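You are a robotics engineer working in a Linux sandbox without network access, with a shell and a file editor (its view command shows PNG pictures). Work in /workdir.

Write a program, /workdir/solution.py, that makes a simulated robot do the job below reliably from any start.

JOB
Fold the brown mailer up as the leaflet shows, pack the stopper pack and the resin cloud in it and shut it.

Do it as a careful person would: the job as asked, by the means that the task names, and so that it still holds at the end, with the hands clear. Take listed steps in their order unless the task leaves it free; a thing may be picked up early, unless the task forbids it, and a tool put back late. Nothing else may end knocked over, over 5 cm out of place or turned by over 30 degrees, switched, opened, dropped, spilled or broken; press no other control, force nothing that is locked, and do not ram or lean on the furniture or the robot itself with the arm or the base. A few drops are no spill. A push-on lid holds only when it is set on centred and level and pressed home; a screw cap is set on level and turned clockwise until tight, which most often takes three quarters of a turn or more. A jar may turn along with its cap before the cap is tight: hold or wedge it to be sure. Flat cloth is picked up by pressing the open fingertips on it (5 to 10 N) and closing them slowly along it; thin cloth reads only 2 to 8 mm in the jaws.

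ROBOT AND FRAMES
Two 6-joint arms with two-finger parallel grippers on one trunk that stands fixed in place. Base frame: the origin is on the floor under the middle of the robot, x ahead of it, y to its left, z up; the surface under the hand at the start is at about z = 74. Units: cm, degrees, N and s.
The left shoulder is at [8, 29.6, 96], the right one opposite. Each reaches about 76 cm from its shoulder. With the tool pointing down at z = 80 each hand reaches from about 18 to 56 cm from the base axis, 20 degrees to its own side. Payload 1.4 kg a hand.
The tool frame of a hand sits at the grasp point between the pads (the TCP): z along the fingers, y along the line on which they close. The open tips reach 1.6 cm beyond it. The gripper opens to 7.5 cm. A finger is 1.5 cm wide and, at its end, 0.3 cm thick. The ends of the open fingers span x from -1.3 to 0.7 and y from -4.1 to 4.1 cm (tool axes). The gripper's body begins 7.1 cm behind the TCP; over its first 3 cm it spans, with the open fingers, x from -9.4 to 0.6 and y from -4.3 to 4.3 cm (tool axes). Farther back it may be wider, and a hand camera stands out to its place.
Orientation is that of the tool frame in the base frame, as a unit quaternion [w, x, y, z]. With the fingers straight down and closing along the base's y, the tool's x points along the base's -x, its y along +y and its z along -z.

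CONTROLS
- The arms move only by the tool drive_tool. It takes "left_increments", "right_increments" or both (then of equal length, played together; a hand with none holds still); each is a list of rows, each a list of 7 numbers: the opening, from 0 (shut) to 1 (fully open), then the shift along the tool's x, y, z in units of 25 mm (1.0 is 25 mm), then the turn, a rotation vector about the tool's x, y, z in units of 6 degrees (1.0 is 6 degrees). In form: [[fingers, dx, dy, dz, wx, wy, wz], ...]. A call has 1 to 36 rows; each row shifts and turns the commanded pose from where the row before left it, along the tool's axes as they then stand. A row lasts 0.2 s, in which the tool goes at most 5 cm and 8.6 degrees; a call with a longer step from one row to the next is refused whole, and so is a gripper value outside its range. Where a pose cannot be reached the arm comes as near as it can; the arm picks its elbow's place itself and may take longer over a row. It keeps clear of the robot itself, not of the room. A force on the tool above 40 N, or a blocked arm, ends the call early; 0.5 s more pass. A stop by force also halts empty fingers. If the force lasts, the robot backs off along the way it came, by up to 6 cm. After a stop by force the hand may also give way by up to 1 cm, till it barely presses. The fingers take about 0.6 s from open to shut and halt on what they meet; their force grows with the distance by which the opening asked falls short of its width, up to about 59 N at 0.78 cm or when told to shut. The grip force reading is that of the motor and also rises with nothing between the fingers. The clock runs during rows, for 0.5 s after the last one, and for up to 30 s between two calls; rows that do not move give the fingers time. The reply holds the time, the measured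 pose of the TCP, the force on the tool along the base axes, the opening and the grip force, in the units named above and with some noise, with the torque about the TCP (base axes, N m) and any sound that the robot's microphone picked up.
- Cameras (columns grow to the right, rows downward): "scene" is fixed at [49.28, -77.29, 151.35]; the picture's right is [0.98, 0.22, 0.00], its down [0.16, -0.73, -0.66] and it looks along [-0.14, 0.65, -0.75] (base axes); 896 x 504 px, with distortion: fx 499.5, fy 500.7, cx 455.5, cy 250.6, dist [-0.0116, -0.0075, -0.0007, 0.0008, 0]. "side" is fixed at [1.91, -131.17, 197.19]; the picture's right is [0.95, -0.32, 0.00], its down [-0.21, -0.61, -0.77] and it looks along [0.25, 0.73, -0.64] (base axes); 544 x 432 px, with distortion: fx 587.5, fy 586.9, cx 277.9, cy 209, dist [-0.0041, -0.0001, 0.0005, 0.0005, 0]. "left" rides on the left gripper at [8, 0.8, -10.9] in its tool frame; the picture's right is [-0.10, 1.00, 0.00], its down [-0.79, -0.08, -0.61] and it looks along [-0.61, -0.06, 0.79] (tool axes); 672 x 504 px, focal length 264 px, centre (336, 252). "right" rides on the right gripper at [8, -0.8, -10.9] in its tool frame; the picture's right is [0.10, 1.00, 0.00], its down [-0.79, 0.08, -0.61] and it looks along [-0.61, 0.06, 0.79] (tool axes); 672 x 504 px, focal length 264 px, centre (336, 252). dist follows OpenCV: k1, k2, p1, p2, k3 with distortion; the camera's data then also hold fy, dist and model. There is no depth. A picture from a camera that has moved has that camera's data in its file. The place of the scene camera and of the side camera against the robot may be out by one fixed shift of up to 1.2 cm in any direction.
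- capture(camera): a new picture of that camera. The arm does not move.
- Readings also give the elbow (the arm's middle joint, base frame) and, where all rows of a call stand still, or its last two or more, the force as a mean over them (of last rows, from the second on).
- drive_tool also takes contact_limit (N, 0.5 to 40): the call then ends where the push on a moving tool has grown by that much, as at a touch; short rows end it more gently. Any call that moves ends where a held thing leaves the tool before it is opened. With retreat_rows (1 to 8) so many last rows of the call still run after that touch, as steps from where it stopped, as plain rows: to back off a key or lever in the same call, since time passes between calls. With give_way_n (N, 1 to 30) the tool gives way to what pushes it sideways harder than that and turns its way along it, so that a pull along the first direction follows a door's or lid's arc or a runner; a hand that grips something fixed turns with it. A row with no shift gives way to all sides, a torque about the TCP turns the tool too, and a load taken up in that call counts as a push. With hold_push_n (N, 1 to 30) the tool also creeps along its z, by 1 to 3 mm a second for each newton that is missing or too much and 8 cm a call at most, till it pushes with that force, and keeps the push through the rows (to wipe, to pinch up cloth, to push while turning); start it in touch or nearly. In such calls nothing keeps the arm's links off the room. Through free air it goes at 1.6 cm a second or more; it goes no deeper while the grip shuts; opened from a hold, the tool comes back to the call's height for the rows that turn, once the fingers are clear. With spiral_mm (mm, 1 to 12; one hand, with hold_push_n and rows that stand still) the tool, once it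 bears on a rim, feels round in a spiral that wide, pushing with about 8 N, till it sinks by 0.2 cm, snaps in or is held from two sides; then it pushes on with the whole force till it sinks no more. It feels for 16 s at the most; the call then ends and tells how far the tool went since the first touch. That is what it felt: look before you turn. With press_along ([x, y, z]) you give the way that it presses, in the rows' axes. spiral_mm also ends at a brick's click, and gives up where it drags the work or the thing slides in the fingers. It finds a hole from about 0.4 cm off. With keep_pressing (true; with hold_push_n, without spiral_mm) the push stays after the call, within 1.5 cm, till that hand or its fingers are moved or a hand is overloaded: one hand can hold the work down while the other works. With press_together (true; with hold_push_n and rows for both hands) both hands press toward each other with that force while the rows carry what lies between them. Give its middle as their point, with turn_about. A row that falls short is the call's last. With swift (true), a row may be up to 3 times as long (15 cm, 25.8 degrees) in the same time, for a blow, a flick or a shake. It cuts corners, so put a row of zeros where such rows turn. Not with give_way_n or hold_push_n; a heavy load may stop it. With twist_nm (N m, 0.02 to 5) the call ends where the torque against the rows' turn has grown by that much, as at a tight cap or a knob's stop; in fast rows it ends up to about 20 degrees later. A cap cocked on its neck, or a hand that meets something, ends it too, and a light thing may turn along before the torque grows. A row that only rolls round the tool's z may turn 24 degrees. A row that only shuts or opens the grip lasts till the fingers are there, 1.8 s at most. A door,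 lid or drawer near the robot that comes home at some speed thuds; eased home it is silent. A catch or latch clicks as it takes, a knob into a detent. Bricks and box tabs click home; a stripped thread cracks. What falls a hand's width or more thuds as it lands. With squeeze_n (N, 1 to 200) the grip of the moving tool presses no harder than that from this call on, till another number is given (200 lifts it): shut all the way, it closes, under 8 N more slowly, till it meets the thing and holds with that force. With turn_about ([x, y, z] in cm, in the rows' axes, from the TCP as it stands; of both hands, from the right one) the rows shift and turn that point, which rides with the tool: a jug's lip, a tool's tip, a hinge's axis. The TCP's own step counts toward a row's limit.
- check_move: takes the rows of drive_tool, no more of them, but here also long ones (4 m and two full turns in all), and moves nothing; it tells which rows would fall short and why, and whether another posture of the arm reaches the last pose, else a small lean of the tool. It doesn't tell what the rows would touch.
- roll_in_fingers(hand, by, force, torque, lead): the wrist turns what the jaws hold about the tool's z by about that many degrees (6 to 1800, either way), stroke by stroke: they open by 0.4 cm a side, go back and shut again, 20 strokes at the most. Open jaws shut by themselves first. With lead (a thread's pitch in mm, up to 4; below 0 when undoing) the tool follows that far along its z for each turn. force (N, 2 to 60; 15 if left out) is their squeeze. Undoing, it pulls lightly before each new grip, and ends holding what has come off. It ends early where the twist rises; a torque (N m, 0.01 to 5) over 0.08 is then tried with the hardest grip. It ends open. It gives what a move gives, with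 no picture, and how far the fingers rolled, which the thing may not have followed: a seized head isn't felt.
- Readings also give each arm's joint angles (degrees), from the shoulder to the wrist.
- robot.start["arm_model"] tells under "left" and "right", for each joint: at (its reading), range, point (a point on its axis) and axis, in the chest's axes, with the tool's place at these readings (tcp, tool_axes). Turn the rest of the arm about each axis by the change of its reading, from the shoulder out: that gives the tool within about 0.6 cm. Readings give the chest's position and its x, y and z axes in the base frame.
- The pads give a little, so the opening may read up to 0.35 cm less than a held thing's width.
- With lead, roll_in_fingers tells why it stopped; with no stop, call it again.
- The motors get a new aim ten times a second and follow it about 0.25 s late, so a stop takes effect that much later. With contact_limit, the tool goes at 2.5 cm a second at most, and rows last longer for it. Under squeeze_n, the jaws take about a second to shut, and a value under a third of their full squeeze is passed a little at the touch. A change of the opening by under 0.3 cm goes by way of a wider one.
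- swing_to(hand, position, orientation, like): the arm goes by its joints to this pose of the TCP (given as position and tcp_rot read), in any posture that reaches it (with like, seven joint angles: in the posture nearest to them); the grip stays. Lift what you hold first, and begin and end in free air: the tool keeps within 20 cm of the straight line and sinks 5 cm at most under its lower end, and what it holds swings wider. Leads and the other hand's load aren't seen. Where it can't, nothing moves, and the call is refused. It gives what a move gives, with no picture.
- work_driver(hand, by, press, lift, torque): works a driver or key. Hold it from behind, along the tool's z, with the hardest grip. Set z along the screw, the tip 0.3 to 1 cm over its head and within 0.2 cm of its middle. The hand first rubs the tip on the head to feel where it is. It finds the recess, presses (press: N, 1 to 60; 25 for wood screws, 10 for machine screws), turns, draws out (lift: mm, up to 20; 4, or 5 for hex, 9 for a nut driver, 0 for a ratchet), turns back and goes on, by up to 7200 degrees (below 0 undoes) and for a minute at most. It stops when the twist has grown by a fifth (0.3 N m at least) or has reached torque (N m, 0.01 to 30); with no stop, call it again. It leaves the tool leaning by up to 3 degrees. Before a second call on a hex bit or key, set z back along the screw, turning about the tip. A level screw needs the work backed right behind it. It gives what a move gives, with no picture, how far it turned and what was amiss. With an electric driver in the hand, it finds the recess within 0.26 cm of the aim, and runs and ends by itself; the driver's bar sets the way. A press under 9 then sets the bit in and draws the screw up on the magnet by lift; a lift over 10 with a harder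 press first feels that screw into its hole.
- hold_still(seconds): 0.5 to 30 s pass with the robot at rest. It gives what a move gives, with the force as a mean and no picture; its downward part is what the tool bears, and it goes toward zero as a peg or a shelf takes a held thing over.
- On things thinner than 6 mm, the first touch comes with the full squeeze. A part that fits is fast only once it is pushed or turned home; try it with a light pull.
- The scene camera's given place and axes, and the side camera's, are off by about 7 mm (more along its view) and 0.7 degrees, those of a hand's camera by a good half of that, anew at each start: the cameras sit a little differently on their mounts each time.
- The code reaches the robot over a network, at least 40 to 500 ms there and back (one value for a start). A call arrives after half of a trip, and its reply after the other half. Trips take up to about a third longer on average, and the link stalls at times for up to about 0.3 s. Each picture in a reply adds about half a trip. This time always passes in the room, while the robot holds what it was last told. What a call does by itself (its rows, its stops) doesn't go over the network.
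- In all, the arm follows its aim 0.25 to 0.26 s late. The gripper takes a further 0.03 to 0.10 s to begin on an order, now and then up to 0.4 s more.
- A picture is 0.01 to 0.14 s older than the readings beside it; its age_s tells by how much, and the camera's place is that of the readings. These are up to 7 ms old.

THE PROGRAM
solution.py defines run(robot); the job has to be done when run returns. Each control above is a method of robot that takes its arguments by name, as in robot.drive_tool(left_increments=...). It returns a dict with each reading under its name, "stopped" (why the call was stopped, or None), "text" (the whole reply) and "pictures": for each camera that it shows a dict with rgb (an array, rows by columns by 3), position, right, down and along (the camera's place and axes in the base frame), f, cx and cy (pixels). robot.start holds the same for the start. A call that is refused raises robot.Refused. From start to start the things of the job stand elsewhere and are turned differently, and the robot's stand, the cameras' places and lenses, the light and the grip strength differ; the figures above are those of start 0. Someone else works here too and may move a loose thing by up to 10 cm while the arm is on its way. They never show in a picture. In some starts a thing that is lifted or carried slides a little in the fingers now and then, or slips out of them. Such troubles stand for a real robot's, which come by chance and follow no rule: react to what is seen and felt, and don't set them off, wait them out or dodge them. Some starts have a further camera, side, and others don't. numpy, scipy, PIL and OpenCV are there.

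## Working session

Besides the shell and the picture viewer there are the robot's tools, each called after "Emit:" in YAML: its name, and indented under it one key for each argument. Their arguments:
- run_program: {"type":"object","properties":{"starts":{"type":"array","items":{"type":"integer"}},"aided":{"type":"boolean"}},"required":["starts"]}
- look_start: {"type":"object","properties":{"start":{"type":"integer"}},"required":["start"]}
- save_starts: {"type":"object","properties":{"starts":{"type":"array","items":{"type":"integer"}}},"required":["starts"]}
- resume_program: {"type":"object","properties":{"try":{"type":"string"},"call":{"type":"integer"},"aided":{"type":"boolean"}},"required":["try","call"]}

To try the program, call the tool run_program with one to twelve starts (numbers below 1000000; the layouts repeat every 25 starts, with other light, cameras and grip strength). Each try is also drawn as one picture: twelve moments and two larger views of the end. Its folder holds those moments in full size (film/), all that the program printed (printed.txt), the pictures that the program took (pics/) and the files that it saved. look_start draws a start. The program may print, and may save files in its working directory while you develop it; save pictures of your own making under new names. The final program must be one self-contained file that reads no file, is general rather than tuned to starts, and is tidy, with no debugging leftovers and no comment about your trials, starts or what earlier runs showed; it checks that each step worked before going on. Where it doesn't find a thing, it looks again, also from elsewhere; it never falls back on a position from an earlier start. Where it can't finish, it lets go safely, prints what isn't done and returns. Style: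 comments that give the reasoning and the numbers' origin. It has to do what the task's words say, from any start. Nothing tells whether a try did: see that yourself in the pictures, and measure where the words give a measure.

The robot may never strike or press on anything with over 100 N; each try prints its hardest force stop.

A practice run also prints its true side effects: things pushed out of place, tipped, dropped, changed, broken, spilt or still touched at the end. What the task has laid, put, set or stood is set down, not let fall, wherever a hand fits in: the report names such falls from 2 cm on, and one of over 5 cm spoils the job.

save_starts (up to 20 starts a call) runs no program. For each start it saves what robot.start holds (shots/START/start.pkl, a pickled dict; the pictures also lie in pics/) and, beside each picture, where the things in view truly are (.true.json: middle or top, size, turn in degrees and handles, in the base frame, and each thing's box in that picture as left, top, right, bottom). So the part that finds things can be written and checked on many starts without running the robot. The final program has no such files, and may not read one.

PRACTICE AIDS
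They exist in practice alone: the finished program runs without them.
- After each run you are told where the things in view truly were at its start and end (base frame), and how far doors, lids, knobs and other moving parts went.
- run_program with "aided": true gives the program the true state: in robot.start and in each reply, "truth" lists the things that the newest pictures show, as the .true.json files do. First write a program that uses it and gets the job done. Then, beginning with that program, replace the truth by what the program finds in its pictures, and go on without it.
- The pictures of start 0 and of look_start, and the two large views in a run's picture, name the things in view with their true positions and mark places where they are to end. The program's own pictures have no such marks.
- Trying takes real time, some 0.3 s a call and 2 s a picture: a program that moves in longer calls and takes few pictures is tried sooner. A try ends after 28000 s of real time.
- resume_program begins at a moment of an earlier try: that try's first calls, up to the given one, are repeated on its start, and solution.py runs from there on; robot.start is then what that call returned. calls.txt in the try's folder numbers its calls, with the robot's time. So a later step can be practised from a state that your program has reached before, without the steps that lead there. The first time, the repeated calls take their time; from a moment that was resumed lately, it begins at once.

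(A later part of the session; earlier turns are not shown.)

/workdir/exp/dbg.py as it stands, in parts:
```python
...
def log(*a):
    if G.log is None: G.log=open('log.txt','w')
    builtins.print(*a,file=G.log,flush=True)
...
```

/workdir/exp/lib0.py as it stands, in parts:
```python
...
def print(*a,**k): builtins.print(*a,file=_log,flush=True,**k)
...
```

Emit:
run_program:
  starts: [0,2,5,9,11,13,19,20]
  aided: true

```text
start 0: the program ran to its end; ended at 418 s after 216 calls; force stops 0; side effects: mailer right inner is still touched; picture: runs/061_start0/film.png
truly, at the start (base frame, cm): brown mailer middle [44.7, 9.5, 74.1], turned -96.0 degrees; stopper pack middle [35.6, -30.9, 75.0], turned 92.0 degrees; brown mailer inside top [45.1, 9.5, 74.3], turned -96.0 degrees; resin cloud middle [40.2, 46.5, 74.9], turned -17.0 degrees; brown mailer right front ear middle [35.5, -0.4, 74.1], turned to -0.0 degrees (shut 90.0, open 0.0); brown mailer left front ear middle [37.7, 21.0, 74.1], turned to -0.0 degrees (shut 90.0, open 0.0); brown mailer right wall top middle [43.2, -5.9, 74.1], turned to -0.0 degrees (shut 90.0, open 0.0); brown mailer right outer wall middle [43.5, -2.4, 74.1], turned to -0.0 degrees (shut 90.0, open 0.0); brown mailer right inner wall middle [42.9, -9.3, 74.1], turned to -0.0 degrees (shut 90.0, open 0.0); brown mailer front wall middle [36.5, 10.3, 74.1], turned to 0.0 degrees (shut 90.0, open 0.0); brown mailer left outer wall middle [45.9, 21.5, 74.1], turned to -0.0 degrees (shut 90.0, open 0.0); brown mailer left wall top middle [46.3, 24.9, 74.1], turned to -0.0 degrees (shut 90.0, open 0.0); brown mailer left inner wall middle [46.6, 28.3, 74.1], turned to -0.0 degrees (shut 90.0, open 0.0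); brown mailer right back ear middle [51.8, -2.0, 74.1], turned to 0.0 degrees (shut 90.0, open 0.0); brown mailer left back ear middle [53.9, 19.4, 74.1], turned to 0.0 degrees (shut 90.0, open 0.0); brown mailer back wall middle [53.0, 8.7, 74.1], turned to -0.0 degrees (shut 90.0, open 0.0)
truly, at the end (base frame, cm): brown mailer middle [48.2, 10.2, 74.2], turned -53.0 degrees; stopper pack middle [35.6, -30.9, 75.0], turned 92.0 degrees; brown mailer inside top [48.5, 10.5, 74.3], turned -53.0 degrees; resin cloud middle [35.1, 43.9, 74.9], turned -9.0 degrees; brown mailer right inner wall middle [59.7, -4.8, 74.1], turned to 0.4 degrees (shut 90.0, open 0.0); brown mailer right wall top middle [57.6, -2.1, 74.1], turned to -0.3 degrees (shut 90.0, open 0.0); brown mailer right outer wall middle [55.5, 0.7, 74.2], turned to -0.0 degrees (shut 90.0, open 0.0); brown mailer left back ear middle [48.2, 23.7, 74.2], turned to -0.0 degrees (shut 90.0, open 0.0); brown mailer right front ear middle [48.5, -3.2, 75.2], turned to 0.1 degrees (shut 90.0, open 0.0); brown mailer left outer wall middle [40.9, 19.7, 74.2], turned to 0.1 degrees (shut 90.0, open 0.0); brown mailer left wall top middle [38.8, 22.5, 74.2], turned to 0.0 degrees (shut 90.0, open 0.0); brown mailer left inner wall middle [36.7, 25.2, 74.2], turned to -0.0 degrees (shut 90.0, open 0.0); brown mailer right back ear middle [61.2, 6.6, 74.2], turned to 0.1 degrees (shut 90.0, open 0.0); brown mailer left lid wing middle [55.2, 28.1, 74.2], turned to -0.2 degrees (shut 90.0, open 0.0); brown mailer back wall middle [54.8, 15.3, 74.2], turned to -0.1 degrees (shut 90.0, open 0.0); brown mailer left front ear middle [35.4, 13.9, 75.2], turned to 0.1 degrees (shut 90.0, open 0.0)
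truly, parts that move: brown mailer right front ear turns from 90 (shut) to 0 (open) degrees: -0 at the start, -0 to 0.1 on the way, 0.1 at the end; brown mailer left front ear turns from 90 (shut) to 0 (open) degrees: -0 at the start, -0 to 0.1 on the way, 0.1 at the end; brown mailer right wall top turns from 90 (shut) to 0 (open) degrees: -0 at the start, -0.3 to 0.2 on the way, -0.3 at the end; brown mailer right outer wall turns from 90 (shut) to 0 (open) degrees: -0 at the start, -0.1 to -0 on the way, -0 at the end; brown mailer right inner wall turns from 90 (shut) to 0 (open) degrees: -0 at the start, -0 to 0.4 on the way, 0.4 at the end; brown mailer front wall turns from 90 (shut) to 0 (open) degrees: 0 at the start, 0 to 48.5 on the way, 20.7 at the end; brown mailer left outer wall turns from 90 (shut) to 0 (open) degrees: -0 at the start, -0 to 0.2 on the way, 0.1 at the end; brown mailer left wall top turns from 90 (shut) to 0 (open) degrees: -0 at the start, -0 to 0.1 on the way, 0 at the end

start 2: the program ran to its end; ended at 463 s after 239 calls; force stops 0; side effects: mailer right inner is still touched; picture: runs/061_start2/film.png
truly, at the start (base frame, cm): brown mailer middle [47.2, -2.8, 74.2], turned -55.0 degrees; stopper pack middle [42.5, -36.8, 75.0], turned 175.0 degrees; brown mailer inside top [47.5, -2.6, 74.3], turned -55.0 degrees; resin cloud middle [41.0, 30.4, 74.9], turned -33.0 degrees; brown mailer left inner wall middle [36.3, 12.6, 74.2], turned to -0.0 degrees (shut 90.0, open 0.0); brown mailer left wall top middle [38.3, 9.8, 74.2], turned to -0.0 degrees (shut 90.0, open 0.0); brown mailer left outer wall middle [40.3, 7.0, 74.2], turned to 0.0 degrees (shut 90.0, open 0.0); brown mailer left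 front ear middle [34.4, 1.3, 74.2], turned to -0.0 degrees (shut 90.0, open 0.0); brown mailer left back ear middle [47.7, 10.7, 74.2], turned to -0.0 degrees (shut 90.0, open 0.0); brown mailer front wall middle [40.5, -7.6, 74.2], turned to -0.0 degrees (shut 90.0, open 0.0); brown mailer left lid wing middle [54.9, 14.8, 74.2], turned to -0.0 degrees (shut 90.0, open 0.0); brown mailer back wall middle [54.0, 2.0, 74.2], turned to -0.0 degrees (shut 90.0, open 0.0); brown mailer right front ear middle [46.7, -16.3, 74.2], turned to -0.0 degrees (shut 90.0, open 0.0); brown mailer lid middle [60.7, 6.7, 74.2], turned to -0.0 degrees (shut 90.0, open 0.0); brown mailer right outer wall middle [54.1, -12.6, 74.2], turned to 0.0 degrees (shut 90.0, open 0.0); brown mailer right wall top middle [56.1, -15.5, 74.2], turned to -0.0 degrees (shut 90.0, open 0.0)
truly, at the end (base frame, cm): brown mailer middle [51.0, -8.2, 74.2], turned -48.0 degrees; stopper pack middle [42.5, -36.8, 75.0], turned 175.0 degrees; brown mailer inside top [51.3, -7.9, 74.3], turned -48.0 degrees; resin cloud middle [40.9, 35.5, 74.9], turned 8.0 degrees; brown mailer right wall top middle [61.5, -19.6, 74.1], turned to -0.3 degrees (shut 90.0, open 0.0); brown mailer right inner wall middle [63.8, -22.1, 74.1], turned to 0.4 degrees (shut 90.0, open 0.0); brown mailer right outer wall middle [59.1, -17.0, 74.1], turned to -0.0 degrees (shut 90.0, open 0.0); brown mailer right front ear middle [54.2, -19.9, 77.1], turned to -1.1 degrees (shut 90.0, open 0.0); brown mailer right back ear middle [64.3, -10.6, 74.6], turned to 0.0 degrees (shut 90.0, open 0.0); brown mailer left front ear middle [39.7, -4.0, 77.1], turned to -1.1 degrees (shut 90.0, open 0.0); brown mailer left inner wall middle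 [38.3, 5.8, 74.2], turned to -0.0 degrees (shut 90.0, open 0.0); brown mailer left wall top middle [40.6, 3.2, 74.2], turned to 0.2 degrees (shut 90.0, open 0.0); brown mailer left outer wall middle [42.9, 0.7, 74.2], turned to 0.0 degrees (shut 90.0, open 0.0); brown mailer front wall middle [47.0, -11.9, 77.2], turned to 83.4 degrees (shut 90.0, open 0.0); brown mailer right lid wing middle [69.8, -4.6, 75.8], turned to 0.1 degrees (shut 90.0, open 0.0); brown mailer back wall middle [57.2, -2.6, 74.6], turned to 8.1 degrees (shut 90.0, open 0.0)
truly, parts that move: brown mailer left inner wall turns from 90 (shut) to 0 (open) degrees: -0 at the start, -0 to 0.1 on the way, -0 at the end; brown mailer left wall top turns from 90 (shut) to 0 (open) degrees: -0 at the start, -0 to 0.4 on the way, 0.2 at the end; brown mailer left outer wall turns from 90 (shut) to 0 (open) degrees: 0 at the start, 0 to 0.6 on the way, 0 at the end; brown mailer left front ear turns from 90 (shut) to 0 (open) degrees: -0 at the start, -10.5 to 0.5 on the way, -1.1 at the end; brown mailer left back ear turns from 90 (shut) to 0 (open) degrees: -0 at the start, -1 to 1 on the way, -0.4 at the end; brown mailer front wall turns from 90 (shut) to 0 (open) degrees: -0 at the start, -0 to 141.6 on the way, 83.4 at the end; brown mailer left lid wing turns from 90 (shut) to 0 (open) degrees: -0 at the start, -0.3 to 0.1 on the way, 0.1 at the end; brown mailer back wall turns from 90 (shut) to 0 (open) degrees: -0 at the start, -0.1 to 56.2 on the way, 8.1 at the end

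start 5: the program ran to its end; ended at 959 s after 436 calls; force stops 0; side effects: mailer right inner is still touched; picture: runs/061_start5/film.png
truly, at the start (base frame, cm): brown mailer middle [46.8, 10.2, 74.2], turned -106.0 degrees; stopper pack middle [38.6, -39.0, 75.0], turned -58.0 degrees; brown mailer inside top [47.2, 10.1, 74.3], turned -106.0 degrees; resin cloud middle [41.0, 35.0, 74.9], turned -106.0 degrees; long gold ray middle [35.9, -60.7, 74.6], turned 93.0 degrees; long gold ray middle [41.1, -60.7, 74.6], turned 88.0 degrees; round mirror middle [47.5, -48.0, 74.7], turned -90.0 degrees; long gold ray middle [46.0, -60.7, 74.6], turned 91.0 degrees; brown mailer front wall middle [38.9, 12.5, 74.2], turned to -0.0 degrees (shut 90.0, open 0.0); long gold ray middle [51.1, -60.7, 74.6], turned 87.0 degrees; brown mailer left front ear middle [42.0, 22.8, 74.2], turned to -0.0 degrees (shut 90.0, open 0.0); brown mailer right front ear middle [36.0, 2.2, 74.2], turned to -0.0 degrees (shut 90.0, open 0.0); long gold ray middle [55.9, -60.7, 74.6], turned 92.0 degrees; brown mailer left outer wall middle [50.1, 21.8, 74.2], turned to 0.0 degrees (shut 90.0, open 0.0); brown mailer right outer wall middle [43.5, -1.3, 74.2], turned to 0.0 degrees (shut 90.0, open 0.0); leaflet middle [63.4, -31.3, 88.7], turned -102.0 degrees
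truly, at the end (base frame, cm): brown mailer middle [47.8, 0.5, 74.2], turned -61.0 degrees; stopper pack middle [38.6, -39.0, 75.0], turned -58.0 degrees; brown mailer inside top [48.2, 0.7, 74.3], turned -61.0 degrees; resin cloud middle [34.2, 37.2, 74.9], turned -130.0 degrees; brown mailer right inner wall middle [56.8, -16.1, 74.1], turned to 0.5 degrees (shut 90.0, open 0.0); brown mailer right wall top middle [55.2, -13.1, 74.2], turned to -0.5 degrees (shut 90.0, open 0.0); brown mailer right front ear middle [48.1, -11.6, 77.1], turned to -1.0 degrees (shut 90.0, open 0.0); brown mailer right outer wall middle [53.5, -10.0, 74.2], turned to -0.0 degrees (shut 90.0, open 0.0); brown mailer left front ear middle [37.8, 7.3, 77.1], turned to -1.0 degrees (shut 90.0, open 0.0); brown mailer left inner wall middle [38.8, 17.1, 74.2], turned to -0.1 degrees (shut 90.0, open 0.0); brown mailer left wall top middle [40.4, 14.1, 74.2], turned to 0.4 degrees (shut 90.0, open 0.0); brown mailer right back ear middle [60.1, -5.1, 74.6], turned to 0.1 degrees (shut 90.0, open 0.0); brown mailer left outer wall middle [42.1, 11.1, 74.2], turned to 0.0 degrees (shut 90.0, open 0.0); brown mailer front wall middle [43.0, -2.1, 77.3], turned to 84.1 degrees (shut 90.0, open 0.0); brown mailer left back ear middle [49.8, 13.8, 74.7], turned to 1.3 degrees (shut 90.0, open 0.0); leaflet middle [64.2, -32.9, 88.7], turned -104.0 degrees
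truly, parts that move: brown mailer front wall turns from 90 (shut) to 0 (open) degrees: -0 at the start, -0 to 142 on the way, 84.1 at the end; brown mailer left front ear turns from 90 (shut) to 0 (open) degrees: -0 at the start, -11.6 to 0.1 on the way, -1 at the end; brown mailer right front ear turns from 90 (shut) to 0 (open) degrees: -0 at the start, -11.6 to 0.1 on the way, -1 at the end; brown mailer left outer wall turns from 90 (shut) to 0 (open) degrees: 0 at the start, -0.1 to 2.8 on the way, 0 at the end; brown mailer right outer wall turns from 90 (shut) to 0 (open) degrees: 0 at the start, -3.3 to 0.2 on the way, -0 at the end; brown mailer right inner wall turns from 90 (shut) to 0 (open) degrees: -0 at the start, -0 to 1.5 on the way, 0.5 at the end; brown mailer left wall top turns from 90 (shut) to 0 (open) degrees: -0 at the start, -0 to 0.9 on the way, 0.4 at the end; brown mailer left inner wall turns from 90 (shut) to 0 (open) degrees: -0 at the start, -0.1 to 0.1 on the way, -0.1 at the end

start 9: the program ran to its end; ended at 768 s after 417 calls; force stops 1, the hardest at 40 N; side effects: mailer right inner is still touched; picture: runs/061_start9/film.png
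truly, at the start (base frame, cm): brown mailer middle [51.5, 6.7, 74.2], turned 37.0 degrees; stopper pack middle [39.2, -24.1, 75.0], turned 158.0 degrees; brown mailer inside top [51.3, 7.0, 74.3], turned 37.0 degrees; resin cloud middle [63.6, 37.9, 74.9], turned -139.0 degrees; brown mailer left lid wing middle [33.6, 13.8, 74.2], turned to -0.0 degrees (shut 90.0, open 0.0); brown mailer lid middle [41.6, 19.8, 74.2], turned to -0.0 degrees (shut 90.0, open 0.0); brown mailer left inner wall middle [36.5, -4.7, 74.2], turned to -0.0 degrees (shut 90.0, open 0.0); brown mailer tuck flap middle [36.9, 26.0, 74.1], turned to 0.0 degrees (shut 90.0, open 0.0); brown mailer left back ear middle [38.0, 6.7, 74.2], turned to -0.0 degrees (shut 90.0, open 0.0); brown mailer left wall top middle [39.2, -2.6, 74.2], turned to -0.0 degrees (shut 90.0, open 0.0); brown mailer back wall middle [46.5, 13.3, 74.2], turned to -0.0 degrees (shut 90.0, open 0.0); brown mailer left outer wall middle [42.0, -0.5, 74.2], turned to 0.0 degrees (shut 90.0, open 0.0); brown mailer left front ear middle [47.9, -6.3, 74.2], turned to -0.0 degrees (shut 90.0, open 0.0); brown mailer right lid wing middle [49.6, 25.8, 74.2], turned to -0.0 degrees (shut 90.0, open 0.0); brown mailer right back ear middle [55.2, 19.7, 74.2], turned to -0.0 degrees (shut 90.0, open 0.0); brown mailer right outer wall middle [61.1, 13.9, 74.2], turned to 0.0 degrees (shut 90.0, open 0.0)
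truly, at the end (base frame, cm): brown mailer middle [47.8, 4.8, 74.2], turned -54.0 degrees; stopper pack middle [38.2, -29.4, 75.0], turned -179.0 degrees; brown mailer inside top [48.1, 5.0, 74.3], turned -54.0 degrees; resin cloud middle [62.2, 40.8, 74.9], turned -168.0 degrees; brown mailer right inner wall middle [59.0, -10.4, 74.1], turned to 0.5 degrees (shut 90.0, open 0.0); brown mailer right wall top middle [57.0, -7.7, 74.1], turned to -0.4 degrees (shut 90.0, open 0.0); brown mailer right outer wall middle [54.9, -4.9, 74.2], turned to -0.0 degrees (shut 90.0, open 0.0); brown mailer right front ear middle [49.8, -7.1, 77.1], turned to -1.1 degrees (shut 90.0, open 0.0); brown mailer right back ear middle [60.7, 0.9, 74.8], turned to 0.3 degrees (shut 90.0, open 0.0); brown mailer left front ear middle [37.0, 10.2, 77.1], turned to -1.1 degrees (shut 90.0, open 0.0); brown mailer left inner wall middle [36.6, 20.0, 74.2], turned to -0.1 degrees (shut 90.0, open 0.0); brown mailer left wall top middle [38.6, 17.3, 74.2], turned to 0.1 degrees (shut 90.0, open 0.0); brown mailer left outer wall middle [40.7, 14.5, 74.2], turned to 0.1 degrees (shut 90.0, open 0.0); brown mailer front wall middle [43.4, 1.5, 77.3], turned to 84.0 degrees (shut 90.0, open 0.0); brown mailer right lid wing middle [66.8, 6.3, 76.6], turned to 0.1 degrees (shut 90.0, open 0.0); brown mailer left back ear middle [47.9, 18.2, 74.8], turned to 0.4 degrees (shut 90.0, open 0.0)
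truly, parts that move: brown mailer left lid wing turns from 90 (shut) to 0 (open) degrees: -0 at the start, -0 to 0.3 on the way, 0.2 at the end; brown mailer lid turns from 90 (shut) to 0 (open) degrees: -0 at the start, -0.6 to 0.2 on the way, -0.6 at the end; brown mailer left inner wall turns from 90 (shut) to 0 (open) degrees: -0 at the start, -0.1 to -0 on the way, -0.1 at the end; brown mailer tuck flap turns from 90 (shut) to 0 (open) degrees: 0 at the start, 0 to 0 on the way, -0 at the end; brown mailer left back ear turns from 90 (shut) to 0 (open) degrees: -0 at the start, -1.2 to 9.8 on the way, 0.4 at the end; brown mailer left wall top turns from 90 (shut) to 0 (open) degrees: -0 at the start, -0 to 0.2 on the way, 0.1 at the end; brown mailer back wall turns from 90 (shut) to 0 (open) degrees: -0 at the start, -0.1 to 54.8 on the way, 10.4 at the end; brown mailer left outer wall turns from 90 (shut) to 0 (open) degrees: 0 at the start, 0 to 1 on the way, 0.1 at the end

start 11: the program ran to its end; ended at 606 s after 246 calls; force stops 1, the hardest at 41 N; side effects: mailer front is still touched; picture: runs/061_start11/film.png
truly, at the start (base frame, cm): brown mailer middle [37.0, 1.4, 74.1], turned -61.0 degrees; stopper pack middle [40.5, -29.9, 75.0], turned 90.0 degrees; brown mailer inside top [37.3, 1.6, 74.3], turned -61.0 degrees; resin cloud middle [39.6, 31.8, 74.9], turned -162.0 degrees; long gold ray middle [30.9, -55.7, 74.6], turned 93.0 degrees; long gold ray middle [36.1, -55.7, 74.6], turned 88.0 degrees; brown mailer left outer wall middle [31.1, 11.8, 74.1], turned to -0.0 degrees (shut 90.0, open 0.0); brown mailer left wall top middle [29.4, 14.9, 74.1], turned to -0.0 degrees (shut 90.0, open 0.0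); brown mailer left inner wall middle [27.7, 17.8, 74.1], turned to -0.0 degrees (shut 90.0, open 0.0); round mirror middle [42.5, -43.0, 74.7], turned -90.0 degrees; brown mailer left back ear middle [38.8, 14.8, 74.1], turned to 0.0 degrees (shut 90.0, open 0.0); brown mailer left front ear middle [24.6, 6.7, 74.1], turned to -0.0 degrees (shut 90.0, open 0.0); long gold ray middle [41.0, -55.7, 74.6], turned 91.0 degrees; brown mailer back wall middle [44.2, 5.5, 74.1], turned to -0.0 degrees (shut 90.0, open 0.0); brown mailer front wall middle [29.8, -2.7, 74.1], turned to 0.0 degrees (shut 90.0, open 0.0); long gold ray middle [46.1, -55.7, 74.6], turned 87.0 degrees
truly, at the end (base frame, cm): brown mailer middle [44.8, 1.4, 75.3], turned -94.0 degrees; stopper pack middle [29.5, -35.6, 75.0], turned -84.0 degrees; brown mailer inside top [45.2, 1.3, 75.4], turned -94.0 degrees; resin cloud middle [45.2, 40.1, 74.9], turned -165.0 degrees; brown mailer left front ear middle [40.3, 12.7, 77.2], turned to -0.9 degrees (shut 90.0, open 0.0); brown mailer front wall middle [39.5, 2.0, 78.4], turned to 87.8 degrees (shut 90.0, open 0.0); brown mailer right inner wall middle [44.0, -9.8, 84.3], turned to 70.7 degrees (shut 90.0, open 0.0); brown mailer right wall top middle [43.8, -11.3, 81.5], turned to -0.7 degrees (shut 90.0, open 0.0); brown mailer left outer wall middle [45.7, 13.3, 74.3], turned to 2.9 degrees (shut 90.0, open 0.0); brown mailer right outer wall middle [44.0, -9.3, 78.7], turned to 48.3 degrees (shut 90.0, open 0.0); brown mailer left back ear middle [50.9, 11.9, 77.2], turned to -0.5 degrees (shut 90.0, open 0.0); brown mailer left wall top middle [45.9, 16.8, 74.1], turned to 2.8 degrees (shut 90.0, open 0.0); brown mailer back wall middle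 [50.1, 1.3, 78.4], turned to 86.7 degrees (shut 90.0, open 0.0); brown mailer right lid wing middle [50.0, -7.9, 87.4], turned to -1.3 degrees (shut 90.0, open 0.0); brown mailer right front ear middle [41.2, -6.6, 79.1], turned to 88.6 degrees (shut 90.0, open 0.0); brown mailer left lid wing middle [51.4, 11.9, 85.5], turned to 0.8 degrees (shut 90.0, open 0.0)
truly, parts that move: brown mailer left outer wall turns from 90 (shut) to 0 (open) degrees: -0 at the start, -0.2 to 2.9 on the way, 2.9 at the end; brown mailer left wall top turns from 90 (shut) to 0 (open) degrees: -0 at the start, -0 to 2.8 on the way, 2.8 at the end; brown mailer left inner wall turns from 90 (shut) to 0 (open) degrees: -0 at the start, -0.1 to -0 on the way, -0.1 at the end; brown mailer left back ear turns from 90 (shut) to 0 (open) degrees: 0 at the start, -17.8 to 27 on the way, -0.5 at the end; brown mailer left front ear turns from 90 (shut) to 0 (open) degrees: -0 at the start, -10.4 to -0 on the way, -0.9 at the end; brown mailer back wall turns from 90 (shut) to 0 (open) degrees: -0 at the start, -0.1 to 92.2 on the way, 86.7 at the end; brown mailer front wall turns from 90 (shut) to 0 (open) degrees: 0 at the start, 0 to 141.5 on the way, 87.8 at the end; brown mailer right front ear turns from 90 (shut) to 0 (open) degrees: -0 at the start, -10.4 to 152.7 on the way, 88.6 at the end

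start 13: the program ran to its end; ended at 487 s after 244 calls; force stops 0; side effects: mailer right inner is still touched; picture: runs/061_start13/film.png
truly, at the start (base frame, cm): brown mailer middle [47.3, -7.7, 74.1], turned -101.0 degrees; stopper pack middle [42.9, -22.7, 75.3], turned -6.0 degrees; brown mailer inside top [47.7, -7.7, 74.3], turned -101.0 degrees; resin cloud middle [70.4, 22.3, 74.9], turned 56.0 degrees; brown mailer right front ear middle [37.2, -16.7, 74.2], turned to -0.0 degrees (shut 90.0, open 0.0); brown mailer left front ear middle [41.3, 4.4, 74.1], turned to -0.0 degrees (shut 90.0, open 0.0); brown mailer right wall top middle [44.3, -22.9, 74.1], turned to 0.0 degrees (shut 90.0, open 0.0); brown mailer right inner wall middle [43.6, -26.2, 74.1], turned to 0.0 degrees (shut 90.0, open 0.0); brown mailer right outer wall middle [45.0, -19.4, 74.1], turned to -0.0 degrees (shut 90.0, open 0.0); brown mailer front wall middle [39.2, -6.1, 74.2], turned to -0.0 degrees (shut 90.0, open 0.0); brown mailer left wall top middle [50.2, 7.5, 74.1], turned to 0.0 degrees (shut 90.0, open 0.0); brown mailer left outer wall middle [49.6, 4.1, 74.1], turned to -0.0 degrees (shut 90.0, open 0.0); brown mailer left inner wall middle [50.9, 10.9, 74.1], turned to 0.0 degrees (shut 90.0, open 0.0); brown mailer right back ear middle [53.2, -19.8, 74.2], turned to -0.0 degrees (shut 90.0, open 0.0); brown mailer back wall middle [55.4, -9.3, 74.1], turned to -0.0 degrees (shut 90.0, open 0.0); brown mailer left back ear middle [57.3, 1.3, 74.1], turned to 0.0 degrees (shut 90.0, open 0.0)
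truly, at the end (base frame, cm): brown mailer middle [50.4, -2.7, 74.2], turned -53.0 degrees; stopper pack middle [44.1, -45.5, 75.0], turned -22.0 degrees; brown mailer inside top [50.7, -2.5, 74.3], turned -53.0 degrees; resin cloud middle [65.8, 34.6, 74.9], turned 3.0 degrees; brown mailer right wall top middle [59.7, -15.1, 74.1], turned to -0.3 degrees (shut 90.0, open 0.0); brown mailer right inner wall middle [61.8, -17.8, 74.1], turned to 0.3 degrees (shut 90.0, open 0.0); brown mailer right outer wall middle [57.6, -12.3, 74.1], turned to -0.0 degrees (shut 90.0, open 0.0); brown mailer right front ear middle [52.5, -14.7, 77.1], turned to -1.1 degrees (shut 90.0, open 0.0); brown mailer right back ear middle [63.3, -6.4, 74.6], turned to 0.1 degrees (shut 90.0, open 0.0); brown mailer left front ear middle [39.4, 2.5, 77.1], turned to -1.1 degrees (shut 90.0, open 0.0); brown mailer left inner wall middle [39.0, 12.3, 74.2], turned to -0.0 degrees (shut 90.0, open 0.0); brown mailer left wall top middle [41.0, 9.6, 74.2], turned to 0.2 degrees (shut 90.0, open 0.0); brown mailer left outer wall middle [43.1, 6.8, 74.2], turned to 0.3 degrees (shut 90.0, open 0.0); brown mailer front wall middle [46.0, -6.1, 77.2], turned to 82.8 degrees (shut 90.0, open 0.0); brown mailer left back ear middle [50.3, 10.7, 74.6], turned to -0.5 degrees (shut 90.0, open 0.0); brown mailer right lid wing middle [69.4, -0.8, 75.9], turned to 0.1 degrees (shut 90.0, open 0.0)
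truly, parts that move: brown mailer right front ear turns from 90 (shut) to 0 (open) degrees: -0 at the start, -8.3 to 0.1 on the way, -1.1 at the end; brown mailer left front ear turns from 90 (shut) to 0 (open) degrees: -0 at the start, -8.3 to 0.1 on the way, -1.1 at the end; brown mailer right wall top turns from 90 (shut) to 0 (open) degrees: 0 at the start, -0.4 to 0.3 on the way, -0.3 at the end; brown mailer right inner wall turns from 90 (shut) to 0 (open) degrees: 0 at the start, 0 to 0.8 on the way, 0.3 at the end; brown mailer right outer wall turns from 90 (shut) to 0 (open) degrees: -0 at the start, -0.8 to 0.7 on the way, -0 at the end; brown mailer front wall turns from 90 (shut) to 0 (open) degrees: -0 at the start, -0 to 140.5 on the way, 82.8 at the end; brown mailer left wall top turns from 90 (shut) to 0 (open) degrees: 0 at the start, 0 to 0.5 on the way, 0.2 at the end; brown mailer left outer wall turns from 90 (shut) to 0 (open) degrees: -0 at the start, -0.4 to 0.3 on the way, 0.3 at the end

start 19: the program ran to its end; ended at 1151 s after 690 calls; force stops 1, the hardest at 40 N; side effects: mailer right inner is still touched; picture: runs/061_start19/film.png
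truly, at the start (base frame, cm): brown mailer middle [42.9, 29.2, 74.2], turned -4.0 degrees; stopper pack middle [65.5, 14.4, 75.0], turned 109.0 degrees; brown mailer inside top [42.9, 29.6, 74.3], turned -4.0 degrees; resin cloud middle [19.7, 52.7, 74.9], turned -164.0 degrees; brown mailer left wall top middle [27.5, 30.4, 74.2], turned to -0.0 degrees (shut 90.0, open 0.0); brown mailer left inner wall middle [24.1, 30.7, 74.2], turned to -0.0 degrees (shut 90.0, open 0.0); brown mailer left back ear middle [32.8, 38.2, 74.2], turned to -0.0 degrees (shut 90.0, open 0.0); brown mailer left outer wall middle [30.9, 30.1, 74.2], turned to -0.0 degrees (shut 90.0, open 0.0); brown mailer left lid wing middle [34.2, 46.4, 74.2], turned to -0.0 degrees (shut 90.0, open 0.0); brown mailer left front ear middle [31.6, 21.9, 74.2], turned to -0.0 degrees (shut 90.0, open 0.0); brown mailer back wall middle [43.5, 37.5, 74.2], turned to -0.1 degrees (shut 90.0, open 0.0); brown mailer lid middle [44.1, 45.6, 74.2], turned to 0.0 degrees (shut 90.0, open 0.0); brown mailer front wall middle [42.3, 21.0, 74.2], turned to -0.0 degrees (shut 90.0, open 0.0); brown mailer tuck flap middle [44.7, 53.4, 74.2], turned to 0.0 degrees (shut 90.0, open 0.0); brown mailer right back ear middle [54.2, 36.6, 74.2], turned to -0.0 degrees (shut 90.0, open 0.0); brown mailer right outer wall middle [54.9, 28.3, 74.2], turned to -0.0 degrees (shut 90.0, open 0.0)
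truly, at the end (base frame, cm): brown mailer middle [47.0, 17.3, 74.2], turned -52.0 degrees; stopper pack middle [63.8, 50.5, 75.0], turned -156.0 degrees; brown mailer inside top [47.3, 17.6, 74.3], turned -52.0 degrees; resin cloud middle [19.7, 52.7, 74.9], turned -164.0 degrees; brown mailer right inner wall middle [58.6, 2.5, 74.1], turned to 0.5 degrees (shut 90.0, open 0.0); brown mailer right wall top middle [56.5, 5.1, 74.1], turned to -0.5 degrees (shut 90.0, open 0.0); brown mailer right outer wall middle [54.4, 7.9, 74.2], turned to -0.0 degrees (shut 90.0, open 0.0); brown mailer right front ear middle [47.2, 3.9, 74.7], turned to -0.4 degrees (shut 90.0, open 0.0); brown mailer left back ear middle [46.8, 30.8, 74.2], turned to 0.1 degrees (shut 90.0, open 0.0); brown mailer left outer wall middle [39.6, 26.8, 74.2], turned to 0.1 degrees (shut 90.0, open 0.0); brown mailer left wall top middle [37.4, 29.5, 74.2], turned to 0.0 degrees (shut 90.0, open 0.0); brown mailer right back ear middle [60.0, 13.9, 74.2], turned to 0.2 degrees (shut 90.0, open 0.0); brown mailer left inner wall middle [35.3, 32.2, 74.2], turned to -0.0 degrees (shut 90.0, open 0.0); brown mailer left lid wing middle [53.7, 35.3, 74.2], turned to 0.3 degrees (shut 90.0, open 0.0); brown mailer back wall middle [53.5, 22.5, 74.2], turned to -0.0 degrees (shut 90.0, open 0.0); brown mailer left front ear middle [34.0, 20.8, 74.7], turned to 0.0 degrees (shut 90.0, open 0.0)
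truly, parts that move: brown mailer left wall top turns from 90 (shut) to 0 (open) degrees: -0 at the start, -0 to 0.1 on the way, 0 at the end; brown mailer left inner wall turns from 90 (shut) to 0 (open) degrees: -0 at the start, -0 to -0 on the way, -0 at the end; brown mailer left back ear turns from 90 (shut) to 0 (open) degrees: -0 at the start, -0.1 to 0.2 on the way, 0.1 at the end; brown mailer left outer wall turns from 90 (shut) to 0 (open) degrees: -0 at the start, -0 to 0.3 on the way, 0.1 at the end; brown mailer left lid wing turns from 90 (shut) to 0 (open) degrees: -0 at the start, -0.2 to 0.4 on the way, 0.3 at the end; brown mailer left front ear turns from 90 (shut) to 0 (open) degrees: -0 at the start, -0 to 0.1 on the way, 0 at the end; brown mailer back wall turns from 90 (shut) to 0 (open) degrees: -0.1 at the start, -0.2 to -0 on the way, -0 at the end; brown mailer lid turns from 90 (shut) to 0 (open) degrees: 0 at the start, 0 to 0.4 on the way, 0 at the end

start 20: the program ran to its end; ended at 258 s after 123 calls; force stops 0; side effects: none; picture: runs/061_start20/film.png
truly, at the start (base frame, cm): brown mailer middle [32.9, 18.0, 74.1], turned -38.0 degrees; stopper pack middle [53.7, -5.9, 75.0], turned 179.0 degrees; brown mailer inside top [33.1, 18.3, 74.3], turned -38.0 degrees; resin cloud middle [19.7, 46.2, 74.9], turned -151.0 degrees; brown mailer left lid wing middle [35.2, 37.1, 74.1], turned to 0.0 degrees (shut 90.0, open 0.0); brown mailer left back ear middle [29.5, 31.1, 74.1], turned to 0.0 degrees (shut 90.0, open 0.0); brown mailer lid middle [43.1, 30.9, 74.1], turned to -0.0 degrees (shut 90.0, open 0.0); brown mailer tuck flap middle [47.9, 37.0, 74.1], turned to -0.0 degrees (shut 90.0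, open 0.0); brown mailer back wall middle [38.1, 24.6, 74.1], turned to -0.0 degrees (shut 90.0, open 0.0); brown mailer left outer wall middle [23.5, 25.5, 74.1], turned to -0.0 degrees (shut 90.0, open 0.0); brown mailer left wall top middle [20.7, 27.6, 74.1], turned to -0.0 degrees (shut 90.0, open 0.0); brown mailer left inner wall middle [18.1, 29.7, 74.1], turned to -0.0 degrees (shut 90.0, open 0.0); brown mailer right lid wing middle [50.9, 24.7, 74.1], turned to 0.0 degrees (shut 90.0, open 0.0); brown mailer right back ear middle [46.4, 17.8, 74.1], turned to 0.0 degrees (shut 90.0, open 0.0); brown mailer left front ear middle [19.4, 18.3, 74.1], turned to -0.0 degrees (shut 90.0, open 0.0); brown mailer front wall middle [27.8, 11.5, 74.1], turned to -0.0 degrees (shut 90.0, open 0.0)
truly, at the end (base frame, cm): brown mailer middle [32.9, 18.1, 74.1], turned -38.0 degrees; stopper pack middle [54.7, -7.0, 75.0], turned -154.0 degrees; brown mailer inside top [33.2, 18.4, 74.3], turned -38.0 degrees; resin cloud middle [17.6, 49.3, 74.9], turned 173.0 degrees; brown mailer right outer wall middle [42.3, 10.6, 74.2], turned to 0.0 degrees (shut 90.0, open 0.0); brown mailer right wall top middle [45.1, 8.5, 74.2], turned to 0.0 degrees (shut 90.0, open 0.0); brown mailer right front ear middle [36.3, 5.0, 74.2], turned to 0.0 degrees (shut 90.0, open 0.0); brown mailer right back ear middle [46.4, 17.8, 74.2], turned to 0.0 degrees (shut 90.0, open 0.0); brown mailer right inner wall middle [47.7, 6.4, 74.2], turned to -0.0 degrees (shut 90.0, open 0.0); brown mailer left front ear middle [19.4, 18.3, 74.2], turned to -0.0 degrees (shut 90.0, open 0.0); brown mailer front wall middle [27.8, 11.6, 74.2], turned to 0.0 degrees (shut 90.0, open 0.0); brown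 mailer left outer wall middle [23.5, 25.5, 74.2], turned to 0.0 degrees (shut 90.0, open 0.0); brown mailer back wall middle [38.1, 24.6, 74.2], turned to 0.0 degrees (shut 90.0, open 0.0); brown mailer left wall top middle [20.8, 27.6, 74.2], turned to -0.0 degrees (shut 90.0, open 0.0); brown mailer left inner wall middle [18.1, 29.8, 74.2], turned to -0.0 degrees (shut 90.0, open 0.0); brown mailer right lid wing middle [51.0, 24.7, 74.2], turned to 0.0 degrees (shut 90.0, open 0.0)
truly, parts that move: brown mailer left lid wing turns from 90 (shut) to 0 (open) degrees: 0 at the start, 0 to 0 on the way, -0 at the end; brown mailer left back ear turns from 90 (shut) to 0 (open) degrees: 0 at the start, 0 to 0 on the way, -0 at the end; brown mailer lid turns from 90 (shut) to 0 (open) degrees: -0 at the start, -0 to -0 on the way, -0 at the end; brown mailer tuck flap turns from 90 (shut) to 0 (open) degrees: -0 at the start, -0 to -0 on the way, -0 at the end; brown mailer back wall turns from 90 (shut) to 0 (open) degrees: -0 at the start, -0 to -0 on the way, 0 at the end; brown mailer left outer wall turns from 90 (shut) to 0 (open) degrees: -0 at the start, -0 to -0 on the way, 0 at the end; brown mailer left wall top turns from 90 (shut) to 0 (open) degrees: -0 at the start, -0 to -0 on the way, -0 at the end; brown mailer left inner wall turns from 90 (shut) to 0 (open) degrees: -0 at the start, -0 to -0 on the way, -0 at the end
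```

```bash
cd /workdir; cat > brief <<'E'
#!/usr/bin/env python3
# brief run: one line per start
import sys,glob,re
for d in sorted(glob.glob(f'/workdir/runs/{int(sys.argv[1]):03d}_*'),key=lambda d:int(d.split('start')[1])):
    o=[]; cur=None
    for l in open(d+'/log.txt'):
        l=l.strip(); w=l.split()
        if l.startswith('CHECK'): o.append(f'@{w[1]}:{w[3]}'); t=w[5]
        elif l.startswith('== fold'): cur=w[2]
        elif 'STATE' in l and cur:
            m=re.search(' '+cur+r':(-?\d+)~\d+(\(.*?\))?',l)
            if m and (len(o)<1 or o[-1]!=m[1]+(m[2] or '')): o.append(m[1]+(m[2] or ''))
        elif l.startswith('failed'): o.append('F:'+('stop' if 'force' in l else 'reach' if 'reach' in l else ' '.join(w[-3:])))
        elif l.startswith('FAILED'): o.append(l[:90])
        elif 'relocate' in l: o.append('reloc')
        elif 'left the tool' in l: o.append('lost')
        elif 'click' in l: o.append('click')
        elif l.startswith('grip'): o.append('g'+w[2][0]+w[3])
        elif l.startswith(('route','slide','in box')): o.append(l.replace(' ','')[:24])
    print(d.split('start')[1]+':',' '.join(o))
E
chmod +x brief; ./brief 61
```

```text
0: @survey:35 gc14 @clear:49 reloc 22(21) @pf:131 -1(-0) -0(-0) FAILED pb the crease 'back' does not stay folded
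2: @survey:35 gc14 @clear:49 -3(0) 30(28) @pf:156 23(25) @pb:189 84(84) @front:207 F:missed the card 13(14?) F:missed the card 8(9?) F:missed the card 8(9?) F:missed the card 7(8) FAILED back the crease 'back' does not stay folded
5: @survey:35 gc14 @clear:49 reloc reloc 25(22) @pf:126 lost 2(3) 25(24) @pb:308 lost 85(85) @front:403 F:missed the card 15(16?) F:missed the card 7(6?) F:missed the card 8(8?) F:missed the card 7(7?) FAILED back the crease 'back' does not stay folded
9: @survey:35 gp14 gc14 @clear:63 reloc reloc reloc 28(27) @pf:117 -1(-0) F:stop -1(-0) 24(25) @pb:288 84(84) @front:384 F:missed the card 19(20?) F:missed the card 17(17?) F:missed the card 14(14?) F:missed the card 11(10?) FAILED back the crease 'back' does not stay folded
11: @survey:35 gp14 gc14 @clear:63 26(24) @pf:75 -1(0) -1(-0) lost 25(26) @pb:139 83(84) @front:159 84(86?) 84(87?) @back:182 82(76?) 94(89) @earsR:205 lost 50(51) F:stop 50(52?) reloc FAILED sideR the mailer does not look as expected
13: @survey:35 gp14 gc-29 gc14 gc14 @clear:74 27(25) @pf:153 -2(0) 24(26) @pb:190 lost 83(84) @front:211 F:missed the card 18(20?) F:missed the card 9(9?) F:missed the card 10(11?) F:missed the card 9(10?) FAILED back the crease 'back' does not stay folded
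19: @survey:35 gp6 @clear:49 -3(0) -2(0) 27(25) @pf:85 reloc reloc reloc reloc reloc F:stop -0(-0) -1(-0) FAILED pb the crease 'back' does not stay folded
20: @survey:35 gp14 gc9 @clear:63 F:reach 0(0) routeright1724 F:reach 0(0) routeright2123 F:reach 0(0) routeright1723 F:reach 1(0) routeright1223 F:reach 1(0) routeright1923 F:reach 1(0) FAILED pf the crease 'front' does not stay folded
```

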